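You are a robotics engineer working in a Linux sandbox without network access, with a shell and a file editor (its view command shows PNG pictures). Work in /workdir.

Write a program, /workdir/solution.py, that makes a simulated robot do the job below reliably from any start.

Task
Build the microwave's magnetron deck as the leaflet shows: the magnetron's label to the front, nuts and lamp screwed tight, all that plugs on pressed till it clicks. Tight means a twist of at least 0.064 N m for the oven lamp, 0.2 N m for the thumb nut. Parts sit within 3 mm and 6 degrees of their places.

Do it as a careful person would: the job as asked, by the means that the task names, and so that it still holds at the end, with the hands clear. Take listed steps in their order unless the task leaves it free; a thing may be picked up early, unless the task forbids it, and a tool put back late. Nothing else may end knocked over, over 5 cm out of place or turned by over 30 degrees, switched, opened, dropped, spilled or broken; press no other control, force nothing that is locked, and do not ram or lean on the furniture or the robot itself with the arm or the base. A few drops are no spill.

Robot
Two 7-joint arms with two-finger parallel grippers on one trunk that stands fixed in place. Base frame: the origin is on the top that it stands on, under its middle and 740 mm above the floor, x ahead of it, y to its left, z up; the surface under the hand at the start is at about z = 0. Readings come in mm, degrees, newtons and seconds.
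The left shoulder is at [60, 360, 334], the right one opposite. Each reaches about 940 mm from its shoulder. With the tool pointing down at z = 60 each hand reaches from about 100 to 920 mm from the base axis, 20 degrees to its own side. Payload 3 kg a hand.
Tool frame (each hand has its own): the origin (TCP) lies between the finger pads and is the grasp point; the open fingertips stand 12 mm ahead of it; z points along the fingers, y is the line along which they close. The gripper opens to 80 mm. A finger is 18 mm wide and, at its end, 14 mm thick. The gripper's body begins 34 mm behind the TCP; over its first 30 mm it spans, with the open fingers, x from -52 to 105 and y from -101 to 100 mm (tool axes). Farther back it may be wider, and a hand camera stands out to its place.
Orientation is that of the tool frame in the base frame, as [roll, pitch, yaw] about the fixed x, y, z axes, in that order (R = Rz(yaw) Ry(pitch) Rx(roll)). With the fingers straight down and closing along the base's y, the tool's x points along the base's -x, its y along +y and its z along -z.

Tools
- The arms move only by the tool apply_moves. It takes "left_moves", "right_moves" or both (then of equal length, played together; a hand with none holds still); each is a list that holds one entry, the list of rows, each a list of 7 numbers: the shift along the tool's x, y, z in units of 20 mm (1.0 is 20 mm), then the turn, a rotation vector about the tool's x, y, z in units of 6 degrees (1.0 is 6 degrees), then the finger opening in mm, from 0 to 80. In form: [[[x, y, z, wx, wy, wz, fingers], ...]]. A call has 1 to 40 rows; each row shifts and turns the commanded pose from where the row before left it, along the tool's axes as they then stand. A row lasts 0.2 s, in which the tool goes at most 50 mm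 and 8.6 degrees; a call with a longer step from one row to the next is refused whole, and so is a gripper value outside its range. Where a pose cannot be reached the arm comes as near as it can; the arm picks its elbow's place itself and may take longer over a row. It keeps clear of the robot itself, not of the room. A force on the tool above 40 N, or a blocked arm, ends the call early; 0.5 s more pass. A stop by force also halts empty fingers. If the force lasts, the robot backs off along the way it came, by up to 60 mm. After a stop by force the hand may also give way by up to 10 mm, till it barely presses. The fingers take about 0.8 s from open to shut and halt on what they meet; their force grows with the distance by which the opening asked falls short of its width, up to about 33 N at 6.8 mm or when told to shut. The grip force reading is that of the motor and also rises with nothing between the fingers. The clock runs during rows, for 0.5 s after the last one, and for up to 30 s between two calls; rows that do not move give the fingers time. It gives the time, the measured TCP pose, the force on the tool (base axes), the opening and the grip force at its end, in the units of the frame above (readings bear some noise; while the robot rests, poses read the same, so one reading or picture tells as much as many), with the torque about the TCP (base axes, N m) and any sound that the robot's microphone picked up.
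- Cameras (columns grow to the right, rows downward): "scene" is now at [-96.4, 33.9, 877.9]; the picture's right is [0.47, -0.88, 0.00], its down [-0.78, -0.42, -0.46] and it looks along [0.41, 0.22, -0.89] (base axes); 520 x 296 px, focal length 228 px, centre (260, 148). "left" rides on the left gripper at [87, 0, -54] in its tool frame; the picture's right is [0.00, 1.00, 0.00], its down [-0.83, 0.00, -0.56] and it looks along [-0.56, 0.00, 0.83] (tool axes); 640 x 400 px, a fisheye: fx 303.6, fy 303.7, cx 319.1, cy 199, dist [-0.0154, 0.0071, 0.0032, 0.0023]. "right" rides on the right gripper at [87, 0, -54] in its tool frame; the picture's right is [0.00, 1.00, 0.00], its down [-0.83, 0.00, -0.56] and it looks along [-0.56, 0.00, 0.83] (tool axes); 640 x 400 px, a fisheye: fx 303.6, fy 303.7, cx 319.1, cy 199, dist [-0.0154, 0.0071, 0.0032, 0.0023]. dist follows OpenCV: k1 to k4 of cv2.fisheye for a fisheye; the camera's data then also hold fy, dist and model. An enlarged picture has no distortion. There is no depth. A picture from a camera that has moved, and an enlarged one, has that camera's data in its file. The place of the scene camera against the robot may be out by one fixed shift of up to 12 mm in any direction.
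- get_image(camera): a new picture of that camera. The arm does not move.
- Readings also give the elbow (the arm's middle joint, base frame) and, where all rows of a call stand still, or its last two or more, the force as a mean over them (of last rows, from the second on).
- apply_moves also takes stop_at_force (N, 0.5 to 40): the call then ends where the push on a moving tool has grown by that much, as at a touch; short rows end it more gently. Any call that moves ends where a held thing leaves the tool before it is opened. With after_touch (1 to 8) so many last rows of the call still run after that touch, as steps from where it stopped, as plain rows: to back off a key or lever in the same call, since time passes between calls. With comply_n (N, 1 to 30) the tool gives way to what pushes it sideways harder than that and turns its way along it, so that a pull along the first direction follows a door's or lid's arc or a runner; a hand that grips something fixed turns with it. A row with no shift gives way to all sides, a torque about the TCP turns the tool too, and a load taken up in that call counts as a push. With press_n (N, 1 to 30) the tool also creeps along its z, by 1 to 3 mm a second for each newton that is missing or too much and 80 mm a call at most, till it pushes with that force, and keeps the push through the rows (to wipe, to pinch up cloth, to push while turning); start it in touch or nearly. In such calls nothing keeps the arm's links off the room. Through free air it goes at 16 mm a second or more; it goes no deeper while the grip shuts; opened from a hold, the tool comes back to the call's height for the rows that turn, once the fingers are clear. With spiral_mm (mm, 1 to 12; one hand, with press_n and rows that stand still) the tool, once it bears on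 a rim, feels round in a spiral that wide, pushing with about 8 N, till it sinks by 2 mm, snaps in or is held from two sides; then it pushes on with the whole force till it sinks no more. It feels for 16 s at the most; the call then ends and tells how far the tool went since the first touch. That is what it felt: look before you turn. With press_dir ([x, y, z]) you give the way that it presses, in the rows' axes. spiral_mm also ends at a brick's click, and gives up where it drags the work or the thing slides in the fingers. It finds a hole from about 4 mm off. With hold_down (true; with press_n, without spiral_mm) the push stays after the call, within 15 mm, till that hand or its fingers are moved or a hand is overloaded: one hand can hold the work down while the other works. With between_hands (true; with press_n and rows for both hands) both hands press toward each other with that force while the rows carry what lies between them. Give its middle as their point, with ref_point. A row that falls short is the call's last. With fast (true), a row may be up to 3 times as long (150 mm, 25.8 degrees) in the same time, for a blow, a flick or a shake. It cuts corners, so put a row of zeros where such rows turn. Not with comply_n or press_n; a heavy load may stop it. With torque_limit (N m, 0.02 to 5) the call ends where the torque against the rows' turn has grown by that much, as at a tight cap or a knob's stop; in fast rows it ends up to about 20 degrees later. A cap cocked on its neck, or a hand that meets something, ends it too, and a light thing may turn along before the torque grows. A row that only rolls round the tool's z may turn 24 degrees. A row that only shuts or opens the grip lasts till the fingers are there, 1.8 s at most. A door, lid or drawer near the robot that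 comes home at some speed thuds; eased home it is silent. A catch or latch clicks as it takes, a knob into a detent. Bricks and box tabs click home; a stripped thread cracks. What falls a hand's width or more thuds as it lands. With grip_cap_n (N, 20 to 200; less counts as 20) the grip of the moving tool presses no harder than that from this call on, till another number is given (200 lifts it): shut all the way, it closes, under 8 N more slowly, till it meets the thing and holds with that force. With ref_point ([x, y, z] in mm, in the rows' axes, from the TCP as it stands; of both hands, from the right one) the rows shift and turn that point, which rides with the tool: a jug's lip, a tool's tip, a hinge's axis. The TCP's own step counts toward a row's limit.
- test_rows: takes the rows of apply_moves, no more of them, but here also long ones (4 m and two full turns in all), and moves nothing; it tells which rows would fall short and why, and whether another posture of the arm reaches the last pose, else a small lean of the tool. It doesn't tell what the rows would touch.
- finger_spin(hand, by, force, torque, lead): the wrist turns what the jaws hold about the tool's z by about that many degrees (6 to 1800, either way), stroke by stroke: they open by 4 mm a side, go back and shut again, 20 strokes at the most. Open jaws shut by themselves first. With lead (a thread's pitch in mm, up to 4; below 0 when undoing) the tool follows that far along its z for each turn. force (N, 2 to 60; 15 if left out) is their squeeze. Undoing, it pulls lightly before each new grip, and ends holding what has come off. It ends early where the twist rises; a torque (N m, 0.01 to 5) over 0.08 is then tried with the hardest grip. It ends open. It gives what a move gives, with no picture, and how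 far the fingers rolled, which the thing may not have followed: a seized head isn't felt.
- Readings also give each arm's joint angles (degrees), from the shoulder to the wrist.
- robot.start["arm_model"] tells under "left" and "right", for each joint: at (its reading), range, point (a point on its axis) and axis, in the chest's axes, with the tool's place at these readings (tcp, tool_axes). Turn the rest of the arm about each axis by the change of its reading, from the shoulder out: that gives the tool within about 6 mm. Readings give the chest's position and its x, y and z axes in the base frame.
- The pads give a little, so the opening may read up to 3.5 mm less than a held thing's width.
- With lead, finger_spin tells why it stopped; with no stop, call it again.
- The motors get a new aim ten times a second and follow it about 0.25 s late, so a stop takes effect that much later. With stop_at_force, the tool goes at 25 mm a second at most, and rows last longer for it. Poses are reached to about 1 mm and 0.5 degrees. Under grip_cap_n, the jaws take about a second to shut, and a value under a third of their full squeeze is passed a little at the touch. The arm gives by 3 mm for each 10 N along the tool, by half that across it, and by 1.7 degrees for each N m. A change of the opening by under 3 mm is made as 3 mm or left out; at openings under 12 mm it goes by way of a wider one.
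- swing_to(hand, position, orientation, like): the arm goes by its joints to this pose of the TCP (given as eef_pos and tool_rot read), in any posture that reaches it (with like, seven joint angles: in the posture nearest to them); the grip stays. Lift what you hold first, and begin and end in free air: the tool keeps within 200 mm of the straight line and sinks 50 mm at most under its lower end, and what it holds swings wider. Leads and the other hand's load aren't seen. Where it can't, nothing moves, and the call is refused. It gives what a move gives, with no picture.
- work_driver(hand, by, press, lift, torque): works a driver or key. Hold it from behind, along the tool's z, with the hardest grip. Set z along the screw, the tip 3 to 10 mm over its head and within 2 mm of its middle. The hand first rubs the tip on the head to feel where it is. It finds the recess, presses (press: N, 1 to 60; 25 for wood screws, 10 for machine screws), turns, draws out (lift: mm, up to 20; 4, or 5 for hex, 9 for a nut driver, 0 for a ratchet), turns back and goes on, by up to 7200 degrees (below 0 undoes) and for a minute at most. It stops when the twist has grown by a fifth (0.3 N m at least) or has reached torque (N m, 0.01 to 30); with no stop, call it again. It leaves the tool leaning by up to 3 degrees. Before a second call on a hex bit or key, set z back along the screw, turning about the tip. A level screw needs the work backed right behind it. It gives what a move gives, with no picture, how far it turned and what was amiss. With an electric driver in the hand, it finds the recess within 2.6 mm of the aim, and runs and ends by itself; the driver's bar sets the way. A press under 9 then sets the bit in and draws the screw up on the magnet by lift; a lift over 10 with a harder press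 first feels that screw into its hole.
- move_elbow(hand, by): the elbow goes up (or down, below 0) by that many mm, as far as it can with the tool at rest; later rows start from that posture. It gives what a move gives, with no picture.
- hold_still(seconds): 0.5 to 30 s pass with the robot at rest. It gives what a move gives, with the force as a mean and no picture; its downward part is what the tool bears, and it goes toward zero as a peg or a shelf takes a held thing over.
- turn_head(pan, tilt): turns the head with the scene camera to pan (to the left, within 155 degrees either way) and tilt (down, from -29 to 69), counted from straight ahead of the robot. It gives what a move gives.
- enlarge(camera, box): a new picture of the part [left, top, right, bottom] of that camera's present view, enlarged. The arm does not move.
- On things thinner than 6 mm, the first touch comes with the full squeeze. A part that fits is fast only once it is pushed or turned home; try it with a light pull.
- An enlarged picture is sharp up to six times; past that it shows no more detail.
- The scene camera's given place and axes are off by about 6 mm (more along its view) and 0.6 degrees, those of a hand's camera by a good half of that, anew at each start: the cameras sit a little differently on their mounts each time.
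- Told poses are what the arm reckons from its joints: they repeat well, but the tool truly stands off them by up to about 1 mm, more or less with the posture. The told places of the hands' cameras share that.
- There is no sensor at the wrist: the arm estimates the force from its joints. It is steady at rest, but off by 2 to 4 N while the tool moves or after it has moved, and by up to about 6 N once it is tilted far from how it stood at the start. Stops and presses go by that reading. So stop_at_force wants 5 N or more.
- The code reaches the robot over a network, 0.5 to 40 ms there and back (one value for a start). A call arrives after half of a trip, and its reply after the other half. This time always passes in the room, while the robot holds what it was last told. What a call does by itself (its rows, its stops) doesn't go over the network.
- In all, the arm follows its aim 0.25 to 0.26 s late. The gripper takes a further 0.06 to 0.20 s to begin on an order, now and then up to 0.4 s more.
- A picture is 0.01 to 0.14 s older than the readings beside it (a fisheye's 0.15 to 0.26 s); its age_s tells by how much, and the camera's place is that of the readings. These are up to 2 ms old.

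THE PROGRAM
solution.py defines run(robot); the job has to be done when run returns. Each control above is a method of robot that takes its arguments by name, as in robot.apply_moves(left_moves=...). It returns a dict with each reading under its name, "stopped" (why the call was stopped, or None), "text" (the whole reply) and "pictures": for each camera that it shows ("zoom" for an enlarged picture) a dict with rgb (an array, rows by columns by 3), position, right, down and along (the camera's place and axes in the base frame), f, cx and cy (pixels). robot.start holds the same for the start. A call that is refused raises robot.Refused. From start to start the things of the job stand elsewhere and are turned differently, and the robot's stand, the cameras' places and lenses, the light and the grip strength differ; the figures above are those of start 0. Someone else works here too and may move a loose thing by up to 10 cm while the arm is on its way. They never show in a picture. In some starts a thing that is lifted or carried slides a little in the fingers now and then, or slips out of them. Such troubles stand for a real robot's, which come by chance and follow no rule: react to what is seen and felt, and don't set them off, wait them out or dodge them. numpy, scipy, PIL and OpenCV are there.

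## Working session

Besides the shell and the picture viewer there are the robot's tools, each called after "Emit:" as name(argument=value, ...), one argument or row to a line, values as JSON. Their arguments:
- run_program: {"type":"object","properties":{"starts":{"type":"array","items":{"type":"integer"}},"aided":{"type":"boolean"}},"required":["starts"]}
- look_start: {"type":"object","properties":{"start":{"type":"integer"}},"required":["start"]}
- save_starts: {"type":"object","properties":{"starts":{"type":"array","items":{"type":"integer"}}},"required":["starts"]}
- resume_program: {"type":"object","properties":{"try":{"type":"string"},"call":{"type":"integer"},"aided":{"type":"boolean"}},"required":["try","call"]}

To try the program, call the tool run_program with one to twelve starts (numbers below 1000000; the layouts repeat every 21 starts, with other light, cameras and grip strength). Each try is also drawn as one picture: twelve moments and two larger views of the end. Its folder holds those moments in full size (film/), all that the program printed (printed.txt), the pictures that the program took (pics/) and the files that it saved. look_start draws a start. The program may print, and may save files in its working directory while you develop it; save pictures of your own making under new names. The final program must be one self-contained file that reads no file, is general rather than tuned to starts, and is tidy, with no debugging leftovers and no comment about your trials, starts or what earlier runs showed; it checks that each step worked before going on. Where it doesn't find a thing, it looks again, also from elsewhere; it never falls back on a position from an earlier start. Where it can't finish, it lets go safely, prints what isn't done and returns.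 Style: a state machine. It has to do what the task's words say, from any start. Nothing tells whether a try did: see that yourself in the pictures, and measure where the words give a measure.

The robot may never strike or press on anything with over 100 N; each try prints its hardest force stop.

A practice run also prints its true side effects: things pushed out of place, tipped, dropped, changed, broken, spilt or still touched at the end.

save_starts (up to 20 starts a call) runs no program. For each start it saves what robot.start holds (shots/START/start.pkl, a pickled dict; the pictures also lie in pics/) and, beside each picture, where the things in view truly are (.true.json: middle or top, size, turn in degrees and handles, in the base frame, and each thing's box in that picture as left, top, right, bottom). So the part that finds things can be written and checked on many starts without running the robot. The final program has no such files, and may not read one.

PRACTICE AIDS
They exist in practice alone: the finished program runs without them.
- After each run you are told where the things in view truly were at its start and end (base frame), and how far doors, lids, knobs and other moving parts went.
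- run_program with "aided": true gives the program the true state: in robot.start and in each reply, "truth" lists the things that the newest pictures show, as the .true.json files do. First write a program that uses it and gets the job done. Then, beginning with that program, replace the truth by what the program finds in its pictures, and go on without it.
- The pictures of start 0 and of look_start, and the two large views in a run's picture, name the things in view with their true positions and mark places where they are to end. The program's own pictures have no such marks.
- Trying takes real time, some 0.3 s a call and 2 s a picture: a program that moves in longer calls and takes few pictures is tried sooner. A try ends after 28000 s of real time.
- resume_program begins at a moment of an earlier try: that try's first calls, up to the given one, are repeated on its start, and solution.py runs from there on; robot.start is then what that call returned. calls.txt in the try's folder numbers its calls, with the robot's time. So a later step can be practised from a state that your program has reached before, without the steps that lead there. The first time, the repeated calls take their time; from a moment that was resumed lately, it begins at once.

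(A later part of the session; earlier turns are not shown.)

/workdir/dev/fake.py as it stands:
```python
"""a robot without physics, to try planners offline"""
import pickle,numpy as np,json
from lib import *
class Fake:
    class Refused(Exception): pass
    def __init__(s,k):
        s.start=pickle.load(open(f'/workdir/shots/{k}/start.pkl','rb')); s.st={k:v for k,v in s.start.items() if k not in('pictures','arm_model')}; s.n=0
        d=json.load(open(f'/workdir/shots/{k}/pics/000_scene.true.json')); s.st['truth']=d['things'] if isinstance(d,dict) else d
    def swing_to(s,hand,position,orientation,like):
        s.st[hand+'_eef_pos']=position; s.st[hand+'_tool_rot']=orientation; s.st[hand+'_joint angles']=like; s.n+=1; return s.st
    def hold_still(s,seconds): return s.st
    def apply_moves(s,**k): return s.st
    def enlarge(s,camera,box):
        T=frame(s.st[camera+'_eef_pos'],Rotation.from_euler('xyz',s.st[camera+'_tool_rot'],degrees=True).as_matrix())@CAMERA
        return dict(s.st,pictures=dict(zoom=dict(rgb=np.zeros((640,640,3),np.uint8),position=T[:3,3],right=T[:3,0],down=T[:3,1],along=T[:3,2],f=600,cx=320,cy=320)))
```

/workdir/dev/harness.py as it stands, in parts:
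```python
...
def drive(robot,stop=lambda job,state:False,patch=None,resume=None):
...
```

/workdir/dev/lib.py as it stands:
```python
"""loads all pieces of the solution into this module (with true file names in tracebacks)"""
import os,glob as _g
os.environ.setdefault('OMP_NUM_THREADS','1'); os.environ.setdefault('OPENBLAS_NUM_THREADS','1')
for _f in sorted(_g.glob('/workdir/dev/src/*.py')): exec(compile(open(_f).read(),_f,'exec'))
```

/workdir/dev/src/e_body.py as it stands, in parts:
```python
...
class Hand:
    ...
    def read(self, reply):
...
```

```bash
cd /workdir/dev; cat src/h_job.py harness.py lg.sh ck.py sv.py
```

```text
# ---------------------------------------------------------------------------
# The job, as a state machine: each state returns the next
# ---------------------------------------------------------------------------

SURVEY_SPOTS = ((470, 700), (170, 700), (470, 380), (190, 380), (190, 70), (470, 70), (470, -240), (190, -240),
                (170, -560), (470, -560))
PARTS = {MAGNETRON: 1, MOTOR: 1, DUCT: 1, LID: 1, WHEEL: 1, CAPACITOR: 1, RELAY: 1, GASKET: 1, BOOT: 1, LAMP: 1,
         CUTOUT: 1, FUSE: 1, NUT: 4, GROMMET: 2}
TOUCH = 8.0


def from_above(slant, avoided=()):
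    """Rates directions to look from: best at this slant, and well away from those already used."""
    return lambda direction: (abs(angle(direction, Z) - slant) / 13
                              + sum(max(0, 55 - angle(direction, used)) / 10 for used in avoided))


def around(centre, radius):
    return centre + radius * np.vstack([X, -X, Y, -Y, Z, -Z])


class Job:
    def __init__(self, robot):
        self.body = Body(robot)
        self.steps = leaflet_steps()
        self.step = self.part = self.hand = self.grip = self.source = self.goal = None
        self.direct = True
        self.views = []
        self.last_seen = None

    def run(self):
        state = self.rise
        while state:
            try:
                state = state()
            except Setback as setback:
                state = self.after(setback)

    def after(self, setback):
        print('SETBACK', setback)
        raise setback

    # -- What is where

    def others(self, *left_out):
        return [thing for thing in self.body.things if thing not in left_out and thing.kind is not UNKNOWN]

    def base(self, step):
        return self.body.known(step.base)[0]

    def seat(self, step):
        return self.base(step).pose @ step.seat

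    def loose(self, kind):
        fitted = [step.part for step in self.steps]
        return [thing for thing in self.body.known(kind) if thing not in fitted]

    def look_round(self, points, distance, count, slant=35, border=0):
        """Pictures of the points from several sides."""
        views = []
        for _ in range(count):
            used = [view.pose[:3, 3] - points.mean(0) for view in views]
            views.append(self.body.look(points, distance, from_above(slant, used), border=border))
        return views

    def take_stock(self, views, kinds):
        """Adds the things of these kinds that are missing and show in the views."""
        body = self.body
        for kind in kinds:
            missing = PARTS.get(kind, 1) - len(body.known(kind))
            if missing > 0:
                body.things += [thing for _, thing in detect(kind, views, self.others(), body.on_table, missing)]

    # -- States: getting to know the table

    def rise(self):
        """Lifts both hands over everything that may stand on the table."""
        body = self.body
        for hand in body.hands:
            x, _, z = hand.pose[:3, 3]
            body.glide(hand, shift(z=420 - z) @ hand.pose, shift(min(0, 480 - x), 0, 430 - z) @ hand.pose)
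        body.things = [Thing(MAST, np.eye(4)), Thing(UNKNOWN, np.eye(4)), Thing(WALL, shift(680) @ turn(Z, -90)),
                       *[Thing(LEAFLET, shift(470, y) @ turn(Z, -90)) for y in (-100, 300)]]
        return self.survey

    def survey(self):
        """Looks over the table, sets the cameras right by the deck, and finds all things."""
        body = self.body
        views = [body.look(grid(3, 63) + [x, y, 5], 500, from_above(0)) for x, y in SURVEY_SPOTS]
        fingers = []
        for hand in body.hands:
            if all(view.hand is not hand for view in views):
                views.append(body.look(grid(3, 63) + [300, 0, 5], 500, from_above(0), [hand]))
            tips = move(hand.pose, list(itertools.product((-9, 9), (-55, 55), (-6, 12))))
            fingers.append(body.picture(hand, tips, 0.03))
            hand.mat = np.median([mat for view in views if view.hand is hand
                                  for mat in [mat_colour(view.rgb)] if mat is not None], axis=0)
        known = body.known(MAST)
        found = guesses(DECK, [Evidence(view, DECK, known) for view in views], lambda place: 50 < place[0] < 520)
        if not found:
            raise Setback('the deck is not to be seen')
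        overhead = best_views(found[0][1], views, known, 4)
        deck, _ = calibrate(fingers + overhead, found[0][1], known, narrowing(20, 4))
        close = []
        for hand in body.hands[::1 if body.active is body.hands[0] else -1]:
            used = []
            for x in (-110, 110, 0):
                points = move(deck.pose, grid(1, 100) + [x, 0, 45])
                close.append(body.look(points, 340, from_above(35, used), [hand]))
                used.append(close[-1].pose[:3, 3] - points.mean(0))
        for reaches in (narrowing(9, 3), narrowing(2.5, 0.7)):
            deck, agreed = calibrate(fingers + overhead + close, deck, known, reaches)
        if agreed < 0.35:
            raise Setback('the deck is not made out')
        _, leaflet = find_leaflet(views, known + [deck], deck)
        body.things = known + [deck, leaflet, Thing(WALL, leaflet.pose @ shift(y=207))]
        views += close
        self.take_stock(views, [NUT_TRAY])
        for _ in LONG_TRAYS:
            found = [entry for kind in LONG_TRAYS if not body.known(kind)
                     for entry in detect(kind, views, self.others(), body.on_table, yaws=np.arange(-126, -53, 12.0))]
            body.things += [max(found, key=lambda entry: entry[0])[1]] if found else []
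        self.take_stock(views, [*PARTS, STAND])
        return self.choose

    def choose(self):
        """Turns to the first step that is not done, and to a part for it."""
        self.step = next((step for step in self.steps if not step.done), None)
        if self.step is None:
            return self.finish
        parts = self.loose(self.step.kind)
        if not parts:
            return self.search
        seat = self.seat(self.step)[:3, 3]
        self.part = min(parts, key=lambda part: np.linalg.norm(part.middle - seat))
        return self.study

    def study(self):
        """Takes a close look at the part from two sides."""
        part, body = self.part, self.body
        radius = part.kind.shape.radius
        self.views = self.look_round(move(part.pose, part.kind.shape.outline), 200 + radius, 2, border=0.1 + 12 / radius)
        found = detect(part.kind, self.views, self.others(part), lambda place: np.linalg.norm(place - part.middle) < radius + 30,
                       finest=0.9, hints=[part])
        if not found:
            body.things.remove(part)
            self.last_seen = part.middle
            return self.search
        print('  study %.2f' % found[0][0], np.round(part.kind.misfit(part.pose, found[0][1].pose), 1), part.middle.round())
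        part.pose = found[0][1].pose
        sunk = part.kind.shape.lowest(part.pose)
        part.pose = shift(z=max(0, -sunk)) @ part.pose
        return self.plan

    def search(self):
        raise Setback('search')

    # -- States: taking a part to its seat

    def plan(self):
        """Chooses the hand and the grip; if none serves at both ends, a place to lay the part down on the way."""
        body, part, step = self.body, self.part, self.step
        source = Site(body, part, part.pose, 20, 0.55)
        goal = Site(body, part, shift(z=step.start) @ self.seat(step), step.entry - step.start + 6)
        plan = best_grip([source, goal], body.hands)
        self.direct = plan is not None
        plan = plan or stopover(body, part, source, goal)
        if plan is None:
            raise Setback(f'no way to take up the {part.kind.name}')
        self.grip, (self.source, self.goal) = plan[1]
        self.hand = self.source.hand
        print('  plan %.1f' % plan[0], self.hand.side, 'lean', self.grip.lean, 'width', self.grip.width, 'direct', self.direct)
        return self.pick

    def track(self, thing, view, reach):
        """The thing's pose by this new view and the earlier ones, or None if it is not where it was."""
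        others = self.others(thing)
        alone, sightings = refine(thing, [view], others, narrowing(reach, 0.9), (3, 3, 1), 0.5)
        seen = agreement(sightings)
        for earlier in self.views:
            earlier.slop = max(earlier.slop, 0.4 if earlier.hand is view.hand else 3.0)
        self.views.append(view)
        found, sightings = refine(alone, self.views, others, narrowing(reach, 0.7), 1.5, 2)
        print('  track %.2f %.2f' % (seen, agreement(sightings)), (found.middle - thing.middle).round(2), np.round(thing.kind.misfit(found.pose, thing.pose), 1))
        return found.pose if seen > 0.25 else None

    def approach(self):
        """Goes down round the part with open fingers, looking on the way. Returns whether it was still there."""
        body, hand, part, stance = self.body, self.hand, self.part, self.source
        body.travel(hand, stance.joints)
        body.open_to(hand, stance.opening)
        at = stance.at
        for stretch in ([], stance.way[1:-1]):
            body.feel(hand, *[frame(at[:3, 3] - stance.at[:3, 3]) @ pose for pose in stretch])
            pose = self.track(part, body.picture(hand, move(part.pose, part.kind.shape.corners), 0.3, slop=0.1), 3.5)
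            if pose is None:
                return False
            part.pose = at = part.kind.nearest(pose, at)
        tool = at @ self.grip.tool
        body.feel(hand, stance.way[-2] @ inv(stance.way[-1]) @ tool, tool)
        return True

    def pick(self):
        """Grips the part and lifts it."""
        body, hand, part = self.body, self.hand, self.part
        if not self.approach():
            return self.study
        at = part.pose
        tool = at @ self.grip.tool
        body.open_to(hand, 0)
        print('  gripped %.1f of %.1f' % (hand.opening, self.grip.width), np.round(gap(hand.pose, tool), 2))
        if abs(hand.opening + 1 - self.grip.width) > 4.5:
            raise Setback('the grip missed')
        hold = inv(hand.pose) @ at
        seated = hold @ self.grip.tool
        hand.load, hand.hold = part, shift(y=-seated[1, 3]) @ align(seated[:3, 1], Y) @ hold
        body.glide(hand, hand.trail.pop(), step=5)
        return self.aim if self.direct else self.set_down

    def sight_load(self, views, base=None):
        """Finds how the part lies in the fingers and, in the same views, where its base is."""
        hand, part = self.hand, self.part
        middle = frame(move(hand.hold, part.kind.shape.centre))
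        slip, others = Play((1.0, 0.4, 0.7), (1.5, 5, 1.5)), self.others(part, base)
        held = [Sighting(view, part.kind.shape, [inv(view.pose) @ view.cover[0].pose, slip, hand.hold], (), view.cover[1])
                for view in views[-1:]]
        agreed = adjust(held, narrowing(2.5, 0.6))
        print('  in hand %.2f' % agreed, slip.offset().round(2))
        hand.hold = slip.pose @ hand.hold
        part.pose = hand.pose @ hand.hold
        if base:
            found, sightings = refine(base, views, others, narrowing(2.5, 0.6), 1.0, 0.2 if base.kind is DECK else 1)
            print('  base %.2f' % agreement(sightings), (move(found.pose @ self.step.seat, 0 * X) - self.seat(self.step)[:3, 3]).round(2), rotvec(found.pose @ inv(base.pose)).round(2))
            return found.pose

    def aim(self):
        """Carries the part over its seat and lines it up by sight."""
        body, hand, part, step, stance = self.body, self.hand, self.part, self.step, self.goal
        body.travel(hand, stance.joints)
        views, at = [], shift(z=-step.start) @ stance.at
        for stretch in ([], stance.way[1:-2] + [None]):
            if stretch:
                body.feel(hand, *stretch[:-1], shift(z=step.entry + 5) @ at @ inv(hand.hold))
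            seat = move(at, part.kind.shape.corners)
            points = np.vstack([move(part.pose, part.kind.shape.corners), seat, around(at[:3, 3], 25)])
            views.append(body.picture(hand, points, 0.1, slop=0.1))
            at = part.kind.nearest(self.sight_load(views, self.base(step)) @ step.seat, at)
        self.target = at
        return self.insert

    def height(self):
        """How far the part in the hand is over its seat."""
        return float(self.part.pose[2, 3] - self.target[2, 3])

    def insert(self):
        """Lowers the part onto its seat."""
        body, hand, step = self.body, self.hand, self.step
        tool = self.target @ inv(hand.hold)
        hand.trail.append(shift(z=step.entry + 8) @ tool)
        body.glide(hand, shift(z=step.entry + 3) @ tool, step=2, degrees=1)
        body.stay(hand, 2)
        print('  off', (hand.pose[:3, 3] - tool[:3, 3]).round(2), rotvec(hand.pose @ inv(tool)).round(2))
        reply = body.glide(hand, shift(z=-2) @ tool, step=1.2, stop_at_force=TOUCH)
        print('  down to %.1f' % self.height(), bool(reply['stopped']), hand.force.round(1), reply.get('heard'))
        if self.height() > 1 or step.press:
            down = (-Z @ hand.pose[:3, :3]).tolist()
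            reply = body.stay(hand, 6, press_n=step.press or 12, press_dir=down)
            print('  pressed to %.1f' % self.height(), bool(reply['stopped']), hand.force.round(1), reply.get('heard'))
            if step.press and not reply.get('heard'):
                reply = body.stay(hand, 8, press_n=30, press_dir=down)
                print('  pressed to %.1f' % self.height(), bool(reply['stopped']), hand.force.round(1), reply.get('heard'))
        return self.let_go

    def let_go(self):
        body, hand, stance = self.body, self.hand, self.goal
        body.open_to(hand, stance.opening)
        hand.load = None
        body.glide(hand, hand.trail.pop(), step=5)
        self.views = [body.picture(hand, move(self.part.pose, self.part.kind.shape.corners), 0.4, slop=0.1)]
        body.back_out(hand)
        return self.check if self.direct else self.study

    def set_down(self):
        """Lays the part on the table."""
        body, hand, stance = self.body, self.hand, self.goal
        body.travel(hand, stance.joints)
        self.sight_load([body.picture(hand, move(self.part.pose, self.part.kind.shape.corners), 0.2)])
        tool = stance.at @ inv(hand.hold)
        body.feel(hand, *stance.way[1:-2], shift(z=6) @ tool)
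        hand.trail.append(shift(z=15) @ tool)
        body.glide(hand, shift(z=-1) @ tool, step=1.2, stop_at_force=6)
        return self.let_go

    def check(self):
        body, hand, part, step = self.body, self.hand, self.part, self.step
        points = np.vstack([move(part.pose, part.kind.shape.corners), around(part.middle, 40)])
        self.views.append(body.picture(hand, points, 0.2, slop=0.1))
        found, sightings = refine(part, self.views, self.others(part), narrowing(3, 0.7), 2, 3)
        base, _ = refine(self.base(step), self.views, self.others(self.base(step)), narrowing(2.5, 0.6), 1.0, 0.2)
        relative = inv(base.pose @ step.seat) @ found.pose
        relative = part.kind.nearest(relative, np.eye(4))
        print('  check %.2f' % agreement(sightings), relative[:3, 3].round(1), rotvec(relative).round(1))
        part.pose = self.seat(step) @ relative
        step.part, step.done = part, True
        return self.choose

    def finish(self):
        return None


def run(robot):
    Job(robot).run()
"""dev wrapper: logs, checkpoints (ck/NN.pkl at each choose), pictures with overlays; resumes by time_s"""
import sys,time,pickle,os,glob,traceback,json
import lib
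from lib import *
KINDS={k.name:k for k in vars(lib).values() if isinstance(k,Kind)}; KINDS.update({k.name:k for k in TRAYS})
class P(pickle.Pickler):
    def persistent_id(s,o):
        if isinstance(o,Kind): return ('f',[k for k in np.arange(0,810)/10 if False] or float(o.shape.solids[0].points[:,1].max()*-2)) if o.name=='fingers' else ('k',o.name)
        if isinstance(o,Hand): return ('h',o.side)
class U(pickle.Unpickler):
    def persistent_load(s,p): return KINDS[p[1]] if p[0]=='k' else fingers_at(round(p[1],1)) if p[0]=='f' else s.hands[p[1]]
def dump(o,f):
    with open(f,'wb') as h: P(h).dump(o)
class HH: pass
def load(f,hands=None):
    u=U(open(f,'rb'))
    if hands is None:
        hands={s:HH() for s in('left','right')}
        for s,(c,m) in pickle.load(open(os.path.dirname(f)+'/../hands.pkl','rb')).items(): hands[s].correction,hands[s].mat,hands[s].side=c,m,s
    u.hands=hands; return u.load()
class Stop(Exception): pass
def drive(robot,stop=lambda job,state:False,patch=None,resume=None):
    out=sys.stdout; sys.stdout=open('log.txt','w',buffering=1); os.makedirs('ck',exist_ok=True); os.makedirs('v',exist_ok=True)
    np.set_printoptions(suppress=True,linewidth=200)
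    t=robot.start['time_s']; saved=None
    if t>0:
        fs=[f for f in sorted(glob.glob('/workdir/runs/*/ck/*_%.2f.pkl'%t)) if not resume or resume in f]
        st=pickle.load(open('/workdir/shots/1/start.pkl','rb')); robot_start=dict(robot.start); 
        lens=pickle.load(open(os.path.dirname(fs[-1])+'/../lens.pkl','rb')); robot_start.update(lens)
        class R:
            start=robot_start
            def __getattr__(s,n): return getattr(robot,n)
        job=Job(R()); b=job.body; saved=load(fs[-1],{h.side:h for h in b.hands}); print('resumed',fs[-1])
        for h in b.hands: vars(h).update(saved['hands'][h.side])
        b.things,b.active=saved['things'],saved['active']; fresh=job.steps; vars(job).update(saved['job'])
        for a in job.steps:
            n=min((n for n in fresh if n.kind is a.kind),key=lambda n:gap(n.seat,a.seat)[0])
            for k,v in vars(n).items():
                if k not in('part','done','tries') or not hasattr(a,k): setattr(a,k,v)
    else:
        job=Job(robot); b=job.body; lens=dict(arm_model=robot.start['arm_model'],pictures={s:{k:robot.start['pictures'][s][k] for k in('f','cx','cy')} for s in('left','right')})
    pickle.dump(lens,open('lens.pkl','wb'))
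    call=b.call; clock=[t,0]; texts=open('texts.txt','w',buffering=1)
    def c(n,**k):
        try: r=call(n,**k)
        except Setback as e:
            texts.write('REFUSED %s %s %s\n'%(n,k,e)); print('  REFUSED',n,e,*([np.round(k['like']),'from',np.round([h for h in b.hands if h.side==k['hand']][0].joints),np.round(k['position']),np.round([h for h in b.hands if h.side==k['hand']][0].pose[:3,3])] if n=='swing_to' else [])); raise
        clock[0]=r.get('time_s',clock[0]); b.reply=r
        extra=[l for l in r['text'].split('\n') if not l.startswith(('left_','right_','time_s','chest','head','truth','left joints allow','right joints allow'))]
        texts.write('%.2f %s %s | %s\n'%(clock[0],n,{a:v for a,v in k.items() if 'moves' not in a and a not in('position','orientation','like')},' / '.join(extra)[:400]))
        return r
    b.call=c; pic=b.picture
    def p(*a,**k):
        v=pic(*a,**k); clock[1]+=1; print('  [v%d]'%clock[1],end=''); dump((v,[Thing(x.kind,x.pose) for x in b.things if x is not v.hand.load]),'v/%d.pkl'%clock[1]); return v
    b.picture=p
    if patch: patch(job)
    state=getattr(job,saved['state']) if saved else job.rise; t0=time.time(); n=0
    try:
        while state:
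            name=state.__name__; n+=1; i=job.steps.index(job.step) if job.step else -1
            pickle.dump({h.side:(h.correction,h.mat) for h in b.hands},open('hands.pkl','wb'))
            if name not in('rise','survey'):
                dump(dict(state=name,things=b.things,active=b.active,job={k:v for k,v in vars(job).items() if k!='body' and not callable(v)}|({'views':[]} if name in('choose','study') else {}),hands={h.side:{k:getattr(h,k) for k in('correction','mat','asked','load','hold','trail')} for h in b.hands}),'ck/%03d_%s_%.2f.pkl'%(n,name,clock[0]))
            if name!='choose': print('%s %d %s t=%.2f real %.0f cpu %.0f'%(name,i,job.step.kind.name if job.step else '',clock[0],time.time()-t0,time.process_time()))
            if stop(job,name): break
            try: state=state()
            except Setback as e: print('  at',b.active.pose[:3,3].round(1),b.active.force); state=job.after(e)
    except Exception: traceback.print_exc(file=sys.stdout)
    print('end t=%.2f real %.0f cpu %.0f'%(clock[0],time.time()-t0,time.process_time()))
    sys.stdout=out; return job
#!/bin/bash
# lg.sh RUN [from-pattern]: compact log
for d in /workdir/runs/$1; do echo "== $d"; sed -n "/${2:-study}/,\$p" $d/log.txt | sed 's/ *\[v[0-9]*\]//g; s/ real .*//' | grep -v "^plan\|^pick\|^aim\|^let_go\|^insert\|^check\|^Traceback\|^  File\|^    [a-z~ ]" | tr -s ' ' | cut -c1-${3:-170}; done
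"""ck.py RUN [state]: call numbers for checkpoints"""
import sys,glob,os
run=min(glob.glob('/workdir/runs/'+sys.argv[1]+'*'),key=len); calls=[l.split() for l in open(run+'/calls.txt') if l[0].isdigit()]
heads={}
for l in open(run+'/log.txt'):
    if ' t=' in l and not l.startswith('end'): heads[l.split(' t=')[1].split()[0]]=' '.join(l.split(']')[-1].split()[1:3])
print(os.path.basename(run),end=': ')
for f in sorted(glob.glob(run+'/ck/*.pkl')):
    n,*s,t=os.path.basename(f)[:-4].split('_'); s='_'.join(s)
    if s in (sys.argv[2:] or ['choose']): print(s,heads.get(t,''),'->',max([int(c[0]) for c in calls if abs(float(c[1])-float(t))<0.06],default=None),end='; ')
print()
"""sv.py RUN [-s size] [-c cols] [-r] N N.. : pictures of a run with the model overlaid (-r raw)"""
import sys,glob
from harness import *
from data import overlay,mont
a=sys.argv[1:]; run=min(glob.glob('/workdir/runs/'+a.pop(0)+'*'),key=len); size,cols,raw=450,4,False; ims=[]
while a:
    x=a.pop(0)
    if x=='-s': size=int(a.pop(0))
    elif x=='-c': cols=int(a.pop(0))
    elif x=='-r': raw=not raw
    else:
        v,things=load(f'{run}/v/{x}.pkl'); things=[t for t in things if t.kind not in(UNKNOWN,WALL,MAST)]
        im=overlay(v,[] if raw else things+v.cover,None,size,others=things); cv2.putText(im,x,(4,16),0,.6,(0,255,255),2); ims.append(im)
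mont(ims,min(cols,len(ims)),size=size)
```

Emit:
resume_program(
  try="015_start1",
  call=245,
  aided=true,
)

```text
start 1: the program crashed; ended at 384 s after 0 calls; force stops 0; side effects: none; picture: runs/017_start1/film.png
truly, at the start (base frame, mm): magnetron deck middle [310.0, 58.0, 30.0], turned -94.0 degrees; mesh gasket middle [478.0, 170.0, 19.0], turned -90.0 degrees; magnetron middle [237.0, 381.0, 54.0], turned 84.0 degrees; fan motor middle [321.0, -233.0, 27.0], turned -89.0 degrees; air duct middle [376.0, 514.0, 50.0], turned -159.0 degrees; capacitor middle [572.0, -273.0, 45.0], turned -161.0 degrees; thumb nut middle [259.0, -324.0, 16.0], turned -94.0 degrees; thumb nut middle [236.0, -378.0, 16.0], turned -124.0 degrees; thumb nut middle [318.0, -328.0, 16.0], turned -94.0 degrees; thumb nut middle [314.0, -384.0, 16.0], turned -94.0 degrees; thermal cutout middle [556.0, 458.0, 10.0], turned -16.0 degrees; filter box lid middle [478.0, 245.0, 20.0], turned -90.0 degrees; cartridge fuse middle [479.0, -135.0, 21.0], turned -90.0 degrees; power relay middle [491.0, -185.0, 22.0], turned 37.0 degrees; terminal boot middle [472.0, 24.0, 10.0], turned 83.0 degrees; oven lamp middle [461.0, 345.0, 20.0], turned -62.0 degrees
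truly, at the end (base frame, mm): magnetron deck middle [310.0, 58.0, 30.0], turned -94.0 degrees; mesh gasket middle [478.0, 170.0, 19.0], turned -90.0 degrees; magnetron middle [237.0, 381.0, 54.0], turned 84.0 degrees; fan motor middle [306.0, -7.0, 51.0], turned -94.0 degrees; air duct middle [376.0, 514.0, 50.0], turned -159.0 degrees; capacitor middle [572.0, -273.0, 45.0], turned -161.0 degrees; thumb nut middle [237.0, -2.0, 40.0], turned -135.0 degrees; thumb nut middle [236.0, -378.0, 16.0], turned -124.0 degrees; thermal cutout middle [556.0, 458.0, 10.0], turned -16.0 degrees; filter box lid middle [478.0, 245.0, 20.0], turned -90.0 degrees; cartridge fuse middle [479.0, -135.0, 21.0], turned -90.0 degrees; power relay middle [491.0, -185.0, 22.0], turned 37.0 degrees; terminal boot middle [472.0, 24.0, 10.0], turned 83.0 degrees; oven lamp middle [461.0, 345.0, 20.0], turned -62.0 degrees; parts board middle [478.0, -180.0, 11.0], turned -90.0 degrees; parts board middle [257.0, -352.0, 7.0], turned -94.0 degrees
Traceback (most recent call last):
  File "solution.py", line 29, in run
    return harness.drive(robot,patch=patch)
           ~~~~~~~~~~~~~^^^^^^^^^^^^^^^^^^^
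  File "/workdir/dev/harness.py", line 29, in drive
    lens=pickle.load(open(os.path.dirname(fs[-1])+'/../lens.pkl','rb')); robot_start.update(lens)
                                          ~~^^^^
IndexError: list index out of range
```

```bash
cd /workdir/dev; cat refit.py; cat /tmp/r.py; cat tplan.py; cat data.py | head -60
```

```text
"""refit(solids_fn, params, groups, spacing): groups = [(pose, [(view, others)])]"""
from harness import *
from data import overlay,mont
from scipy.spatial import cKDTree
class Pm(dict):
    __getattr__=dict.__getitem__
def views_of(run,ns,kind,near=None):
    run=min(glob.glob('/workdir/runs/'+run+'*'),key=len); out=[]; pose=None
    for n in ns:
        v,things=load(f'{run}/v/{n}.pkl'); things=[t for t in things if t.kind not in(UNKNOWN,WALL)]
        own=[t for t in things if t.kind is kind]
        if len(v.cover)>1 and v.cover[1].kind is kind: t=v.cover.pop()
        else: t=min(own,key=lambda t:np.linalg.norm(v.project(t.middle)-320) if near is None else np.linalg.norm(t.middle-near))
        out.append((v,[o for o in things if o is not t])); pose=t.pose
    return [pose,out]
def refit(fn,p0,groups,spacing,reaches=(-3,-2,2,1.5,1,1,.7,.5,.5),sig=1.5,fix=(),slop=.5,play=(3,2)):
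    p=Pm(p0); keys=[k for k in p if k not in fix]; base=np.array([p[k] for k in keys],float); x=np.zeros(len(keys))
    paths=[[frame(g[0][:3,3]),Play(*(g[2] if len(g)>2 else play)),frame(-g[0][:3,3])@g[0]] for g in groups]; dummy=Play(1e-3,1e-3)
    vp=[[Play(slop,slop/12) for _ in g[1]] for g in groups]
    plays=[pa[1] for pa in paths]+[q for l in vp for q in l]; col={q:len(keys)+6*i+np.arange(6) for i,q in enumerate(plays)}
    stiff=np.r_[[sig]*len(keys),np.concatenate([q.spread for q in plays])]**-2.
    for reach in reaches:
        p.update(zip(keys,base+x)); sol=fn(p); sh=Shape(sol,spacing); E=sh.edges; tree=cKDTree(E[:,:3]); dP=np.zeros((len(E),3,len(keys)))
        if reach>0:
            ab=[]
            for e in E:
                V=sol[int(e[15])].points; d=V-e[:3]; t=d@e[3:6]; on=np.flatnonzero(np.linalg.norm(d-t[:,None]*e[3:6],axis=1)<1e-4); a,b=on[t[on].argmin()],on[t[on].argmax()]; ab.append((int(e[15]),a,b,-t[a]/(t[b]-t[a])))
            ab=np.array(ab); off=np.cumsum([0]+[len(s.points) for s in sol])[ab[:,0].astype(int)]
            def pts(s): V=np.vstack([q.points for q in s]); return V[off+ab[:,1].astype(int)]*(1-ab[:,3:])+V[off+ab[:,2].astype(int)]*ab[:,3:]
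            for j,k in enumerate(keys): q=Pm(p); q[k]+=.01; dP[...,j]=(pts(fn(q))-pts(sol))/.01
        S=[Sighting(v,sh,[q,inv(v.pose)]+pa+[dummy],o) for g,pa,l in zip(groups,paths,vp) for (v,o),q in zip(g[1],l)]
        for s in S: s.search(abs(reach)); s.p0=s.points.copy(); s.d=dP[tree.query(s.points)[1]] if len(s.points) else dP[:0]
        x0=x.copy()
        for it in range(5):
            A=np.diag(stiff); b=-stiff*np.r_[x,np.concatenate([q.offset() for q in plays])]
            for s in S:
                s.points=s.p0+s.d@(x-x0); m,w,ch=s.equations(); J=np.zeros((len(m),len(stiff))); J[:,:len(keys)]=np.einsum('nj,njk->nk',ch.pop(dummy)[:,:3],s.d)
                for q,c in ch.items(): J[:,col[q]]=c
                w=w/(.5*s.reach)**2; A+=J.T@(J*w[:,None]); b+=J.T@(m*w)
            if reach<0: b[:len(keys)]=0
            st=np.linalg.solve(A,b); x=x+st[:len(keys)]
            for q in plays: q.change(st[col[q]])
    sd=np.sqrt(np.diag(np.linalg.inv(A))); p.update(zip(keys,base+x))
    print(' '.join('%s=%.2f%s'%(k,p[k],'?' if sd[j]>.2 else '') for j,k in enumerate(keys))); print(' agree',np.round([agreement([s]) for s in S],2))
    for pa in paths: T=product(pa); print('  pose',T[:3,3].round(1),Rotation.from_matrix(T[:3,:3]).as_euler('xyz',degrees=True).round(1))
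    ims=[]
    for s in S:
        s.shape=Shape(fn(p),spacing); s.search(1); im=s.view.rgb[...,::-1].copy(); px=s.pixels
        if len(px):
            lo=px.min(0)-15; hi=px.max(0)+15; c=(lo+hi)/2; k=320/min(320,(hi-lo).max()/2); M=np.array([[k,0,320-k*c[0]],[0,k,320-k*c[1]]]); im=cv2.warpAffine(im,M,(640,640),flags=cv2.INTER_CUBIC)
            for q in px*k+M[:,2]: cv2.circle(im,tuple((q*16).astype(int)),14,(255,0,255),-1,cv2.LINE_AA,4)
        ims.append(im)
    return p,ims,[product(pa) for pa in paths]
import sys; sys.path.insert(0,'/workdir/dev')
from refit import *
def fn(p):
    s=[box(p.w,p.l,(p.t0,p.t1),'teal',.3), box(p.hw,p.hl,(p.t1,p.top),'teal',1.8)]
    for side in BOTH: s+=[box(p.w,p.th,(0,p.t0),'teal',.3,at=(0,(p.l-p.th)/2*side)), cylinder(p.r,(0,p.e),at=(0,45*side)), hole(p.hr,p.e,at=(0,45*side))]
    return s
R='015_start13'
for t1 in (84,86):
    p=dict(w=43.8,l=69.4,t0=t1-2.5,t1=t1,hw=32,hl=16,top=t1+14,th=2.5,r=8.55,e=7.9,hr=3.5)
    G=[views_of(R,[19,20,21,22],DUCT)]; G[0][0]=shift(437.3,543,0)@turn(Z,-108); G[0].append(((1.5,1.5,.3),(.1,.1,1)))
    p,ims,_=refit(fn,p,G,2,reaches=(-2,-1.5,1.5,1,1,.7,.5,.5),slop=.3)
def fn(p): return [lathe([(p.r0,0),(p.r1,p.z1),(p.r1,p.z2)]),lathe([(p.r2,p.z2),(p.R,p.z3),(p.R,p.z4),(p.r5,p.z5)])]
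p=dict(r0=4,r1=6.8,z1=3.5,z2=18,r2=6.8,R=12.45,z3=25.8,z4=44.5,r5=4,z5=54)
G=[views_of('015_start2',[19,20,21,22],LAMP),views_of('015_start5',[51,52,53,54],LAMP)]
p,im2,_=refit(fn,p,G,1,reaches=(-2,-1.5,1.5,1,1,.7,.5,.5),slop=.8)
def fn(p): return [cylinder(p.R,(p.z1,p.z2)),cylinder(p.R2,(p.z2,p.z3)),cylinder(p.r,(0,p.z1)),hole(p.h,p.z3)]
p=dict(R=12.8,R2=12.3,z1=5,z2=13,z3=15,r=8,h=3.25)
G=[views_of('015_start1',[43,44,45,46],NUT,np.array([259,-324,15])),views_of('015_start1',[47],NUT),views_of('013_start1',[55],NUT)]
p,im3,_=refit(fn,p,G,1,reaches=(-2,-1.5,1.,1,.7,.5,.5),slop=.5)
mont(ims+im2[2:4]+im2[6:8]+im3[1:2]+im3[3:],4,size=480)
from data import *
from fake import Fake
import sys
K={k.name:k for k in list(NAMES.values())+list(TRAYS)+[LEAFLET,MAST]}
for k in map(int,sys.argv[1:]):
    b=Body(Fake(k)); b.things=[Thing(K[n],p) for n,p in pickle.load(open(f'world{k}.pkl','rb'))]
    for h in b.hands: h.joints=PARKED
    b.things.append(Thing(WALL,[t for t in b.things if t.kind is LEAFLET][0].pose@shift(y=205)))
    for t in b.things:
        if t.kind.grips:
            low=t.kind.shape.lowest(t.pose)
            if low<0: t.pose=shift(z=-low)@t.pose
    done=[]; out=[]
    for st in leaflet_steps():
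        t0=time.time(); th=[t for t in b.things if t.kind is st.kind and t not in done][0]; base=[t for t in b.things if t.kind is st.base][0]
        seat=base.pose@st.seat; A,B=Site(b,th,th.pose,20,.55),Site(b,th,shift(z=10*(st.kind is NUT))@seat,st.entry+6); r=best_grip([A,B],b.hands)
        if r: c,(g,(p,q))=r; time.time()-t0>2 and out.append('%s %.0f %s a%d w%d%s%s'%(st.kind.name[:4],c,p.hand.side[0],g.lean,g.width,' back' if len(p.way)>3 else '',' [%.0fs]'%(time.time()-t0) if time.time()-t0>2 else ''))
        else: out.append('%s NONE(%d%d) [%.0fs]'%(st.kind.name[:4],bool(best_grip([A],b.hands)),bool(best_grip([B],b.hands)),time.time()-t0)); r=best_grip([B],b.hands) and stopover(b,th,A,B); out.append('  -> %s [%.0fs]'%(r and (round(r[0]),r[1][0].lean,r[1][1][1].at[:3,3].round()),time.time()-t0))
        th.pose=seat; done.append(th)
    print(k,'; '.join(out),flush=True)
from lib import *
import pickle,glob,time,json
from mont import mont
NAMES={'magnetron deck':DECK,'mesh gasket':GASKET,'magnetron':MAGNETRON,'fan motor':MOTOR,'air duct':DUCT,'capacitor':CAPACITOR,'rubber grommet':GROMMET,'thumb nut':NUT,'thermal cutout':CUTOUT,'filter box lid':LID,'blower wheel':WHEEL,'cartridge fuse':FUSE,'power relay':RELAY,'terminal boot':BOOT,'oven lamp':LAMP}
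class H:
    def __init__(s,side): s.side=side; s.correction=np.eye(4); s.cast=None
def survey(k):
    d=pickle.load(open(sorted(glob.glob(f'/workdir/runs/*_start{k}/survey.pkl'))[-1],'rb')); hs={s:H(s) for s in('left','right')}; V=[]
    for o in d['views']:
        v=View(o['pic'],hs[o['side']]); v.cover=[Thing(fingers_at(round(o['opening'],1)),o['tool'])]; v.balls=o['balls']; v.tag=o['tag']; V.append(v)
    return V,hs,[t for t in d['truth'] if t['name'] in NAMES]
def from_truth(t):
    k=NAMES[t['name']]; return Thing(k,frame(t['centre'])@turn(Z,t['yaw'])@frame(-k.shape.centre))
def overlay(v,things,crop=None,size=640,color=(255,0,255),others=()):
    im=v.rgb[...,::-1].copy(); A=np.array([[size/640,0,0],[0,size/640,0.]])
    if crop is not None:
        c=v.project(crop.middle); r=1.35*crop.kind.shape.radius*v.f/np.linalg.norm(crop.middle-v.pose[:3,3]); k=size/2/r; A=np.array([[k,0,size/2-k*c[0]],[0,k,size/2-k*c[1]]])
    im=cv2.warpAffine(im,A,(size,size),flags=cv2.INTER_CUBIC)
    for t in things:
        s=Sighting(v,t.kind.shape,[inv(v.pose)@t.pose],[o for o in others if o is not t],own=t); s.search(1)
        for q in s.pixels*A[0,0]+A[:,2]: cv2.circle(im,tuple((q*16).astype(int)),8,color,-1,cv2.LINE_AA,4)
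    return im
```

```bash
cd /workdir/dev; ls ../runs/015_start1/ck | tail -20; sed -n '238,252p' ../runs/015_start1/calls.txt | cut -c1-150; python3 ck.py 015_start1 choose finish check; ls ../runs/017_start1; cat ../runs/017_start1/log.txt
```

```text
017_let_go_221.30.pkl
018_check_226.90.pkl
019_choose_227.90.pkl
020_study_227.90.pkl
021_plan_241.60.pkl
022_pick_241.60.pkl
023_aim_260.80.pkl
024_insert_270.10.pkl
025_let_go_276.90.pkl
026_check_283.70.pkl
027_choose_284.70.pkl
028_study_284.70.pkl
029_plan_297.60.pkl
030_pick_297.60.pkl
031_aim_311.30.pkl
032_insert_321.40.pkl
033_let_go_376.70.pkl
034_check_382.20.pkl
035_choose_383.20.pkl
036_finish_383.20.pkl
238 376.7 s apply_moves
239 377.8 s apply_moves
240 379.5 s apply_moves
241 380.5 s hold_still
242 380.5 s enlarge
243 382.2 s apply_moves
244 383.2 s hold_still
245 383.2 s enlarge
015_start1: choose 0 grommet -> 69; check 0 grommet -> 102; choose 1 grommet -> 104; check 1 grommet -> 142; choose 2 motor -> 144; check 2 motor -> 179; choose 3 nut -> 181; check 3 nut -> 243; choose -1 t=383.20 -> 245; finish -1 t=383.20 -> 245; 
calls.txt
ck
film
film.png
log.txt
pics
printed.txt
solution.py
v
```

```bash
cd /workdir/dev; python3 - <<'E'
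s=open('harness.py').read()
s=s.replace("""fs=[f for f in sorted(glob.glob('/workdir/runs/*/ck/*_%.2f.pkl'%t)) if not resume or resume in f]""",
"""fs=sorted([f for f in sorted(glob.glob('/workdir/runs/*start%s/ck/*.pkl'%os.getcwd().split('start')[-1])) if not resume or all(w in f for w in resume.split())],key=lambda f:-abs(float(f.split('_')[-1][:-4])-t)); print('time',t)""")
open('harness.py','w').write(s)
s=open('../solution.py').read()
s=s.replace("return harness.drive(robot,patch=patch)","return harness.drive(robot,patch=patch,resume='015_start1')")
open('../solution.py','w').write(s)
E
```

```text
(no output)
```

Emit:
resume_program(
  try="015_start1",
  call=245,
  aided=true,
)

```text
start 1: the program ran to its end; ended at 492 s after 50 calls; force stops 0; side effects: none; picture: runs/018_start1/film.png
truly, at the start (base frame, mm): magnetron deck middle [310.0, 58.0, 30.0], turned -94.0 degrees; mesh gasket middle [478.0, 170.0, 19.0], turned -90.0 degrees; magnetron middle [237.0, 381.0, 54.0], turned 84.0 degrees; fan motor middle [321.0, -233.0, 27.0], turned -89.0 degrees; air duct middle [376.0, 514.0, 50.0], turned -159.0 degrees; capacitor middle [572.0, -273.0, 45.0], turned -161.0 degrees; thumb nut middle [259.0, -324.0, 16.0], turned -94.0 degrees; thumb nut middle [236.0, -378.0, 16.0], turned -124.0 degrees; thumb nut middle [318.0, -328.0, 16.0], turned -94.0 degrees; thumb nut middle [314.0, -384.0, 16.0], turned -94.0 degrees; thermal cutout middle [556.0, 458.0, 10.0], turned -16.0 degrees; filter box lid middle [478.0, 245.0, 20.0], turned -90.0 degrees; cartridge fuse middle [479.0, -135.0, 21.0], turned -90.0 degrees; power relay middle [491.0, -185.0, 22.0], turned 37.0 degrees; terminal boot middle [472.0, 24.0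, 10.0], turned 83.0 degrees; oven lamp middle [461.0, 345.0, 20.0], turned -62.0 degrees
truly, at the end (base frame, mm): magnetron deck middle [317.0, 57.0, 30.0], turned -93.0 degrees; mesh gasket middle [478.0, 170.0, 19.0], turned -90.0 degrees; magnetron middle [237.0, 381.0, 54.0], turned 84.0 degrees; fan motor middle [315.0, -8.0, 51.0], turned -92.0 degrees; air duct middle [376.0, 514.0, 50.0], turned -159.0 degrees; capacitor middle [572.0, -273.0, 45.0], turned -161.0 degrees; thumb nut middle [246.0, -5.0, 39.0], turned -33.0 degrees; thumb nut middle [236.0, -378.0, 16.0], turned -124.0 degrees; thumb nut middle [318.0, -328.0, 16.0], turned -94.0 degrees; thumb nut middle [314.0, -384.0, 16.0], turned -94.0 degrees; filter box lid middle [478.0, 245.0, 20.0], turned -90.0 degrees; cartridge fuse middle [479.0, -135.0, 21.0], turned -90.0 degrees; power relay middle [491.0, -185.0, 22.0], turned 37.0 degrees; terminal boot middle [472.0, 24.0, 10.0], turned 83.0 degrees; parts board middle [478.0, -180.0, 11.0], turned -90.0 degrees; parts board middle [257.0, -352.0, 7.0], turned -94.0 degrees
```

```bash
cd /workdir/runs/018_start1; sed 's/ *\[v[0-9]*\]//g' log.txt | cut -c1-420; grep finger_spin texts.txt | cut -c1-330 | head -3
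```

```text
time 383.8
resumed /workdir/runs/015_start1/ck/036_finish_383.20.pkl
<lambda> -1  t=383.80 real 0 cpu 1
grip 12.0 left
  track 0.65 0.62 [ 1.13 -0.94 -1.13] [1.9 0.6]
  track 0.67 0.62 [ 0.48 -0.1  -0.17] [0.5 0.2]
   seen 0.59 height 3.88
   z 44.20 yaw 104.8 open 40.6 [-4.8 -1.9  3.6] [ 0.3  -0.18  0.06] t 400.8 ['fingers rolled: 30.0', 'strokes: 1'] ['fingers rolled', 'strokes']
   seen 0.58 height 3.87
   z 43.80 yaw -14.8 open 41.0 [-0.2 -1.3  0.6] [ 0.14 -0.1   0.08] t 410.1 ['fingers rolled: 120.0', 'strokes: 2'] ['fingers rolled', 'strokes']
   seen 0.59 height 3.84
   z 69.00 yaw 54.2 open 80.0 [-2.  -1.6  3.5] [ 0.2  -0.26 -0.11] t 446.6 ['stopped: the force on the tool changed by as much as was asked; the commanded pose is now the measured one', 'fingers rolled: 110.0', 'strokes: 2'] ['fingers rolled', 'strokes']
   seen 0.05 height 4.67
   z 68.50 yaw 54.6 open 0.0 [-1.5 -1.7  0.4] [ 0.18 -0.16  0.03] t 453.2 ['fingers rolled: 0.0', 'strokes: 0', 'stopped: the jaws are shut, and hold nothing'] ['fingers rolled', 'strokes']
   seen 0.09 height 5.08
   z 68.50 yaw 54.6 open 0.0 [-1.5 -1.6  0.4] [ 0.18 -0.17  0.03] t 456.3 ['fingers rolled: 0.0', 'strokes: 0', 'stopped: the jaws are shut, and hold nothing'] ['fingers rolled', 'strokes']
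   seen 0.08 height 5.50
   z 68.50 yaw 54.6 open 0.0 [-1.5 -1.6  0.4] [ 0.18 -0.16  0.03] t 459.4 ['fingers rolled: 0.0', 'strokes: 0', 'stopped: the jaws are shut, and hold nothing'] ['fingers rolled', 'strokes']
   seen 0.07 height 5.76
   z 68.50 yaw 54.6 open 0.0 [-1.5 -1.7  0.4] [ 0.18 -0.17  0.03] t 462.4 ['fingers rolled: 0.0', 'strokes: 0', 'stopped: the jaws are shut, and hold nothing'] ['fingers rolled', 'strokes']
   seen 0.09 height 5.55
   z 68.90 yaw 49.5 open 0.0 [-0.6  0.2  0. ] [ 0.06 -0.04 -0.08] t 465.7 [] []
   z 68.90 yaw 44.3 open 0.0 [-0.2  0.1  1.3] [ 0.14 -0.01 -0.06] t 467.0 [] []
   z 68.80 yaw 39.6 open 0.0 [-1.6 -0.6  0.4] [ 0.09 -0.19 -0.07] t 468.3 [] []
   z 68.70 yaw 34.5 open 0.0 [-0.4  0.5  0. ] [ 0.12  0.   -0.05] t 469.6 [] []
   z 68.50 yaw 29.4 open 0.0 [0.1 0.4 0.4] [ 0.12 -0.06 -0.03] t 470.9 [] []
   z 68.50 yaw 24.5 open 0.0 [ 0.2 -1.7 -0.1] [ 0.19  0.07 -0.11] t 472.2 [] []
   z 68.40 yaw 19.8 open 0.0 [ 0.1 -1.4  1.7] [ 0.33  0.02 -0.08] t 473.5 [] []
   z 68.70 yaw 14.5 open 0.0 [-0.9 -0.4  1.3] [ 0.08  0.   -0.06] t 474.8 [] []
   z 68.60 yaw 9.6 open 0.0 [0.4 0.8 1.1] [ 0.1   0.   -0.05] t 476.1 [] []
   z 68.50 yaw 4.4 open 0.0 [0.7 0.  0.7] [ 0.04  0.11 -0.15] t 477.4 [] []
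   z 68.40 yaw -0.3 open 0.0 [-0.8 -1.2  1. ] [ 0.21 -0.05 -0.1 ] t 478.7 [] []
   z 68.80 yaw -5.6 open 0.0 [-2.1 -0.4 -0.7] [ 0.09 -0.31 -0.02] t 480.0 [] []
   seen 0.07 height 4.84
end t=492.10 real 132 cpu 2
400.80 finger_spin {'hand': 'left', 'by': 30, 'force': 15, 'torque': 0.25, 'lead': 1} | fingers rolled: 30.0 / strokes: 1
410.10 finger_spin {'hand': 'left', 'by': 120, 'force': 15, 'torque': 0.25, 'lead': 1} | fingers rolled: 120.0 / strokes: 2
446.60 finger_spin {'hand': 'left', 'by': 360, 'force': 15, 'torque': 0.25, 'lead': 1} | stopped: the force on the tool changed by as much as was asked; the commanded pose is now the measured one / fingers rolled: 110.0 / strokes: 2
```

```bash
cd /workdir/runs; nproc; free -g | head -2; for d in 013_* 015_* 016_*; do awk -v d=$d '/insert [0-9]/{sub(/.*insert/,""); split($0,a," "); k=a[2]} /down to|pressed to/{sub(/^ */,""); printf "%s %s: %s\n", d,k,$0}' $d/log.txt; done | cut -c1-100; grep -h "test_rows" */calls.txt | head -3
```

```text
2
               total        used        free      shared  buff/cache   available
Mem:               3           0           3           0           0           3
013_start1 grommet: down to 0.2 True [-1.2 -0.2  0.3] ['stopped', 'text', 'time_s', 'head pan, tilt'
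013_start1 grommet: down to 0.7 True [-2.1  0.4  0.2] ['stopped', 'text', 'time_s', 'head pan, tilt'
013_start1 motor: down to -0.6 False [-0.3  0.2 -2.8] ['stopped', 'text', 'time_s', 'head pan, tilt'
013_start1 wheel: down to 1.1 True [-0.9  0.3  0.9] ['stopped', 'text', 'time_s', 'head pan, tilt', 
013_start1 wheel: pressed to -0.4 False [-3.8  4.1 20.5] ['stopped', 'text', 'time_s', 'head pan, ti
013_start1 nut: down to 5.9 True [-0.6  0.2 -0.2] ['stopped', 'text', 'time_s', 'head pan, tilt', 't
013_start1 nut: pressed to 5.8 False [-2.3  3.8 11.7] ['stopped', 'text', 'time_s', 'head pan, tilt'
013_start5 gasket: down to 1.6 True [-0.4 -1.   3.8] ['stopped', 'text', 'time_s', 'head pan, tilt',
013_start5 gasket: pressed to 1.2 False [-2.8 -3.4 13.9] ['stopped', 'text', 'time_s', 'head pan, ti
013_start5 magnetron: down to 1.4 True [ 0.4  0.3 -5. ] ['stopped', 'text', 'time_s', 'head pan, til
013_start5 magnetron: pressed to 0.9 False [-0.7  1.   3.9] ['stopped', 'text', 'time_s', 'head pan,
013_start5 lid: down to 6.5 True [ 0.6 -0.7  0.8] ['stopped', 'text', 'time_s', 'head pan, tilt', 't
013_start5 lid: pressed to 2.9 False [-0.5  0.9 19.4] ['stopped', 'text', 'time_s', 'head pan, tilt'
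013_start5 cutout: down to 1.3 True [1.9 0.9 3.7] ['stopped', 'text', 'time_s', 'head pan, tilt', 't
013_start5 cutout: pressed to -0.0 False [-0.6 -0.2 19.1] ['stopped', 'text', 'time_s', 'head pan, t
013_start5 nut: down to 5.5 True [0.3 0.2 1.2] ['stopped', 'text', 'time_s', 'head pan, tilt', 'trut
013_start5 nut: pressed to 5.4 False [-1.6 -4.1  9.4] ['stopped', 'text', 'time_s', 'head pan, tilt'
015_start1 grommet: down to -0.2 True [-2.7  0.3  0.8] None
015_start1 grommet: down to 0.0 True [-1.7 -0.3  1.1] None
015_start1 motor: down to -0.8 False [-1.2  1.2 -0.2] None
015_start1 nut: down to 14.5 True [-0.8 -0.3  1.2] None
015_start1 nut: pressed to 9.7 False [-2.2 -0.5  0.7] None
015_start5 gasket: down to 0.7 False [-0.2 -0.3  8.2] None
015_start5 magnetron: down to -0.7 True [ 0.3  0.4 -4.3] None
015_start5 lid: down to 1.2 True [0.7 0.  2.4] None
015_start5 lid: pressed to 0.1 False [-5.9  4.1 22.4] snap
015_start5 cutout: down to 0.1 True [1.7 0.5 2.9] None
015_start5 cutout: pressed to -1.6 False [ 0.5 -1.5 19.7] snap
015_start5 lamp: down to 10.1 True [-0.6 -2.1  4.3] None
015_start5 lamp: pressed to 10.1 False [-1.3 -7.4 11.2] None
016_start13 duct: down to -0.2 True [-0.6  0.4  1.2] None
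016_start13 duct: pressed to -0.1 False [-7.3  5.2 21.9] None
016_start13 duct: pressed to -0.1 False [-8.   4.9 24. ] None
016_start13 fuse: down to 6.4 True [ 2.1 -0.3  0.1] None
016_start13 fuse: pressed to 3.9 False [-0.7  3.9 19.6] snap
016_start13 capacitor: down to 21.1 True [ 1.5 -2.4 -0.2] None
016_start13 capacitor: pressed to 18.8 False [-0.8  3.1 15.8] None
016_start13 capacitor: pressed to 12.8 False [-2.  12.1 23.6] None
016_start13 boot: down to -1.1 False [0.9 0.2 2.7] None
016_start13 boot: pressed to -13.3 False [ 2.2  2.2 18.5] None
016_start13 boot: pressed to -23.6 False [-1.   5.2 30.4] None
016_start13 relay: down to 5.8 True [-0.8  1.7  2.9] None
016_start13 relay: pressed to 0.0 False [-1.   2.6  9.3] snap
016_start5 lamp: down to 9.5 True [-0.1 -1.6  1.1] None
016_start5 lamp: pressed to 9.5 False [ 0.8 -5.4 11.5] None
9 2.1 s test_rows
```

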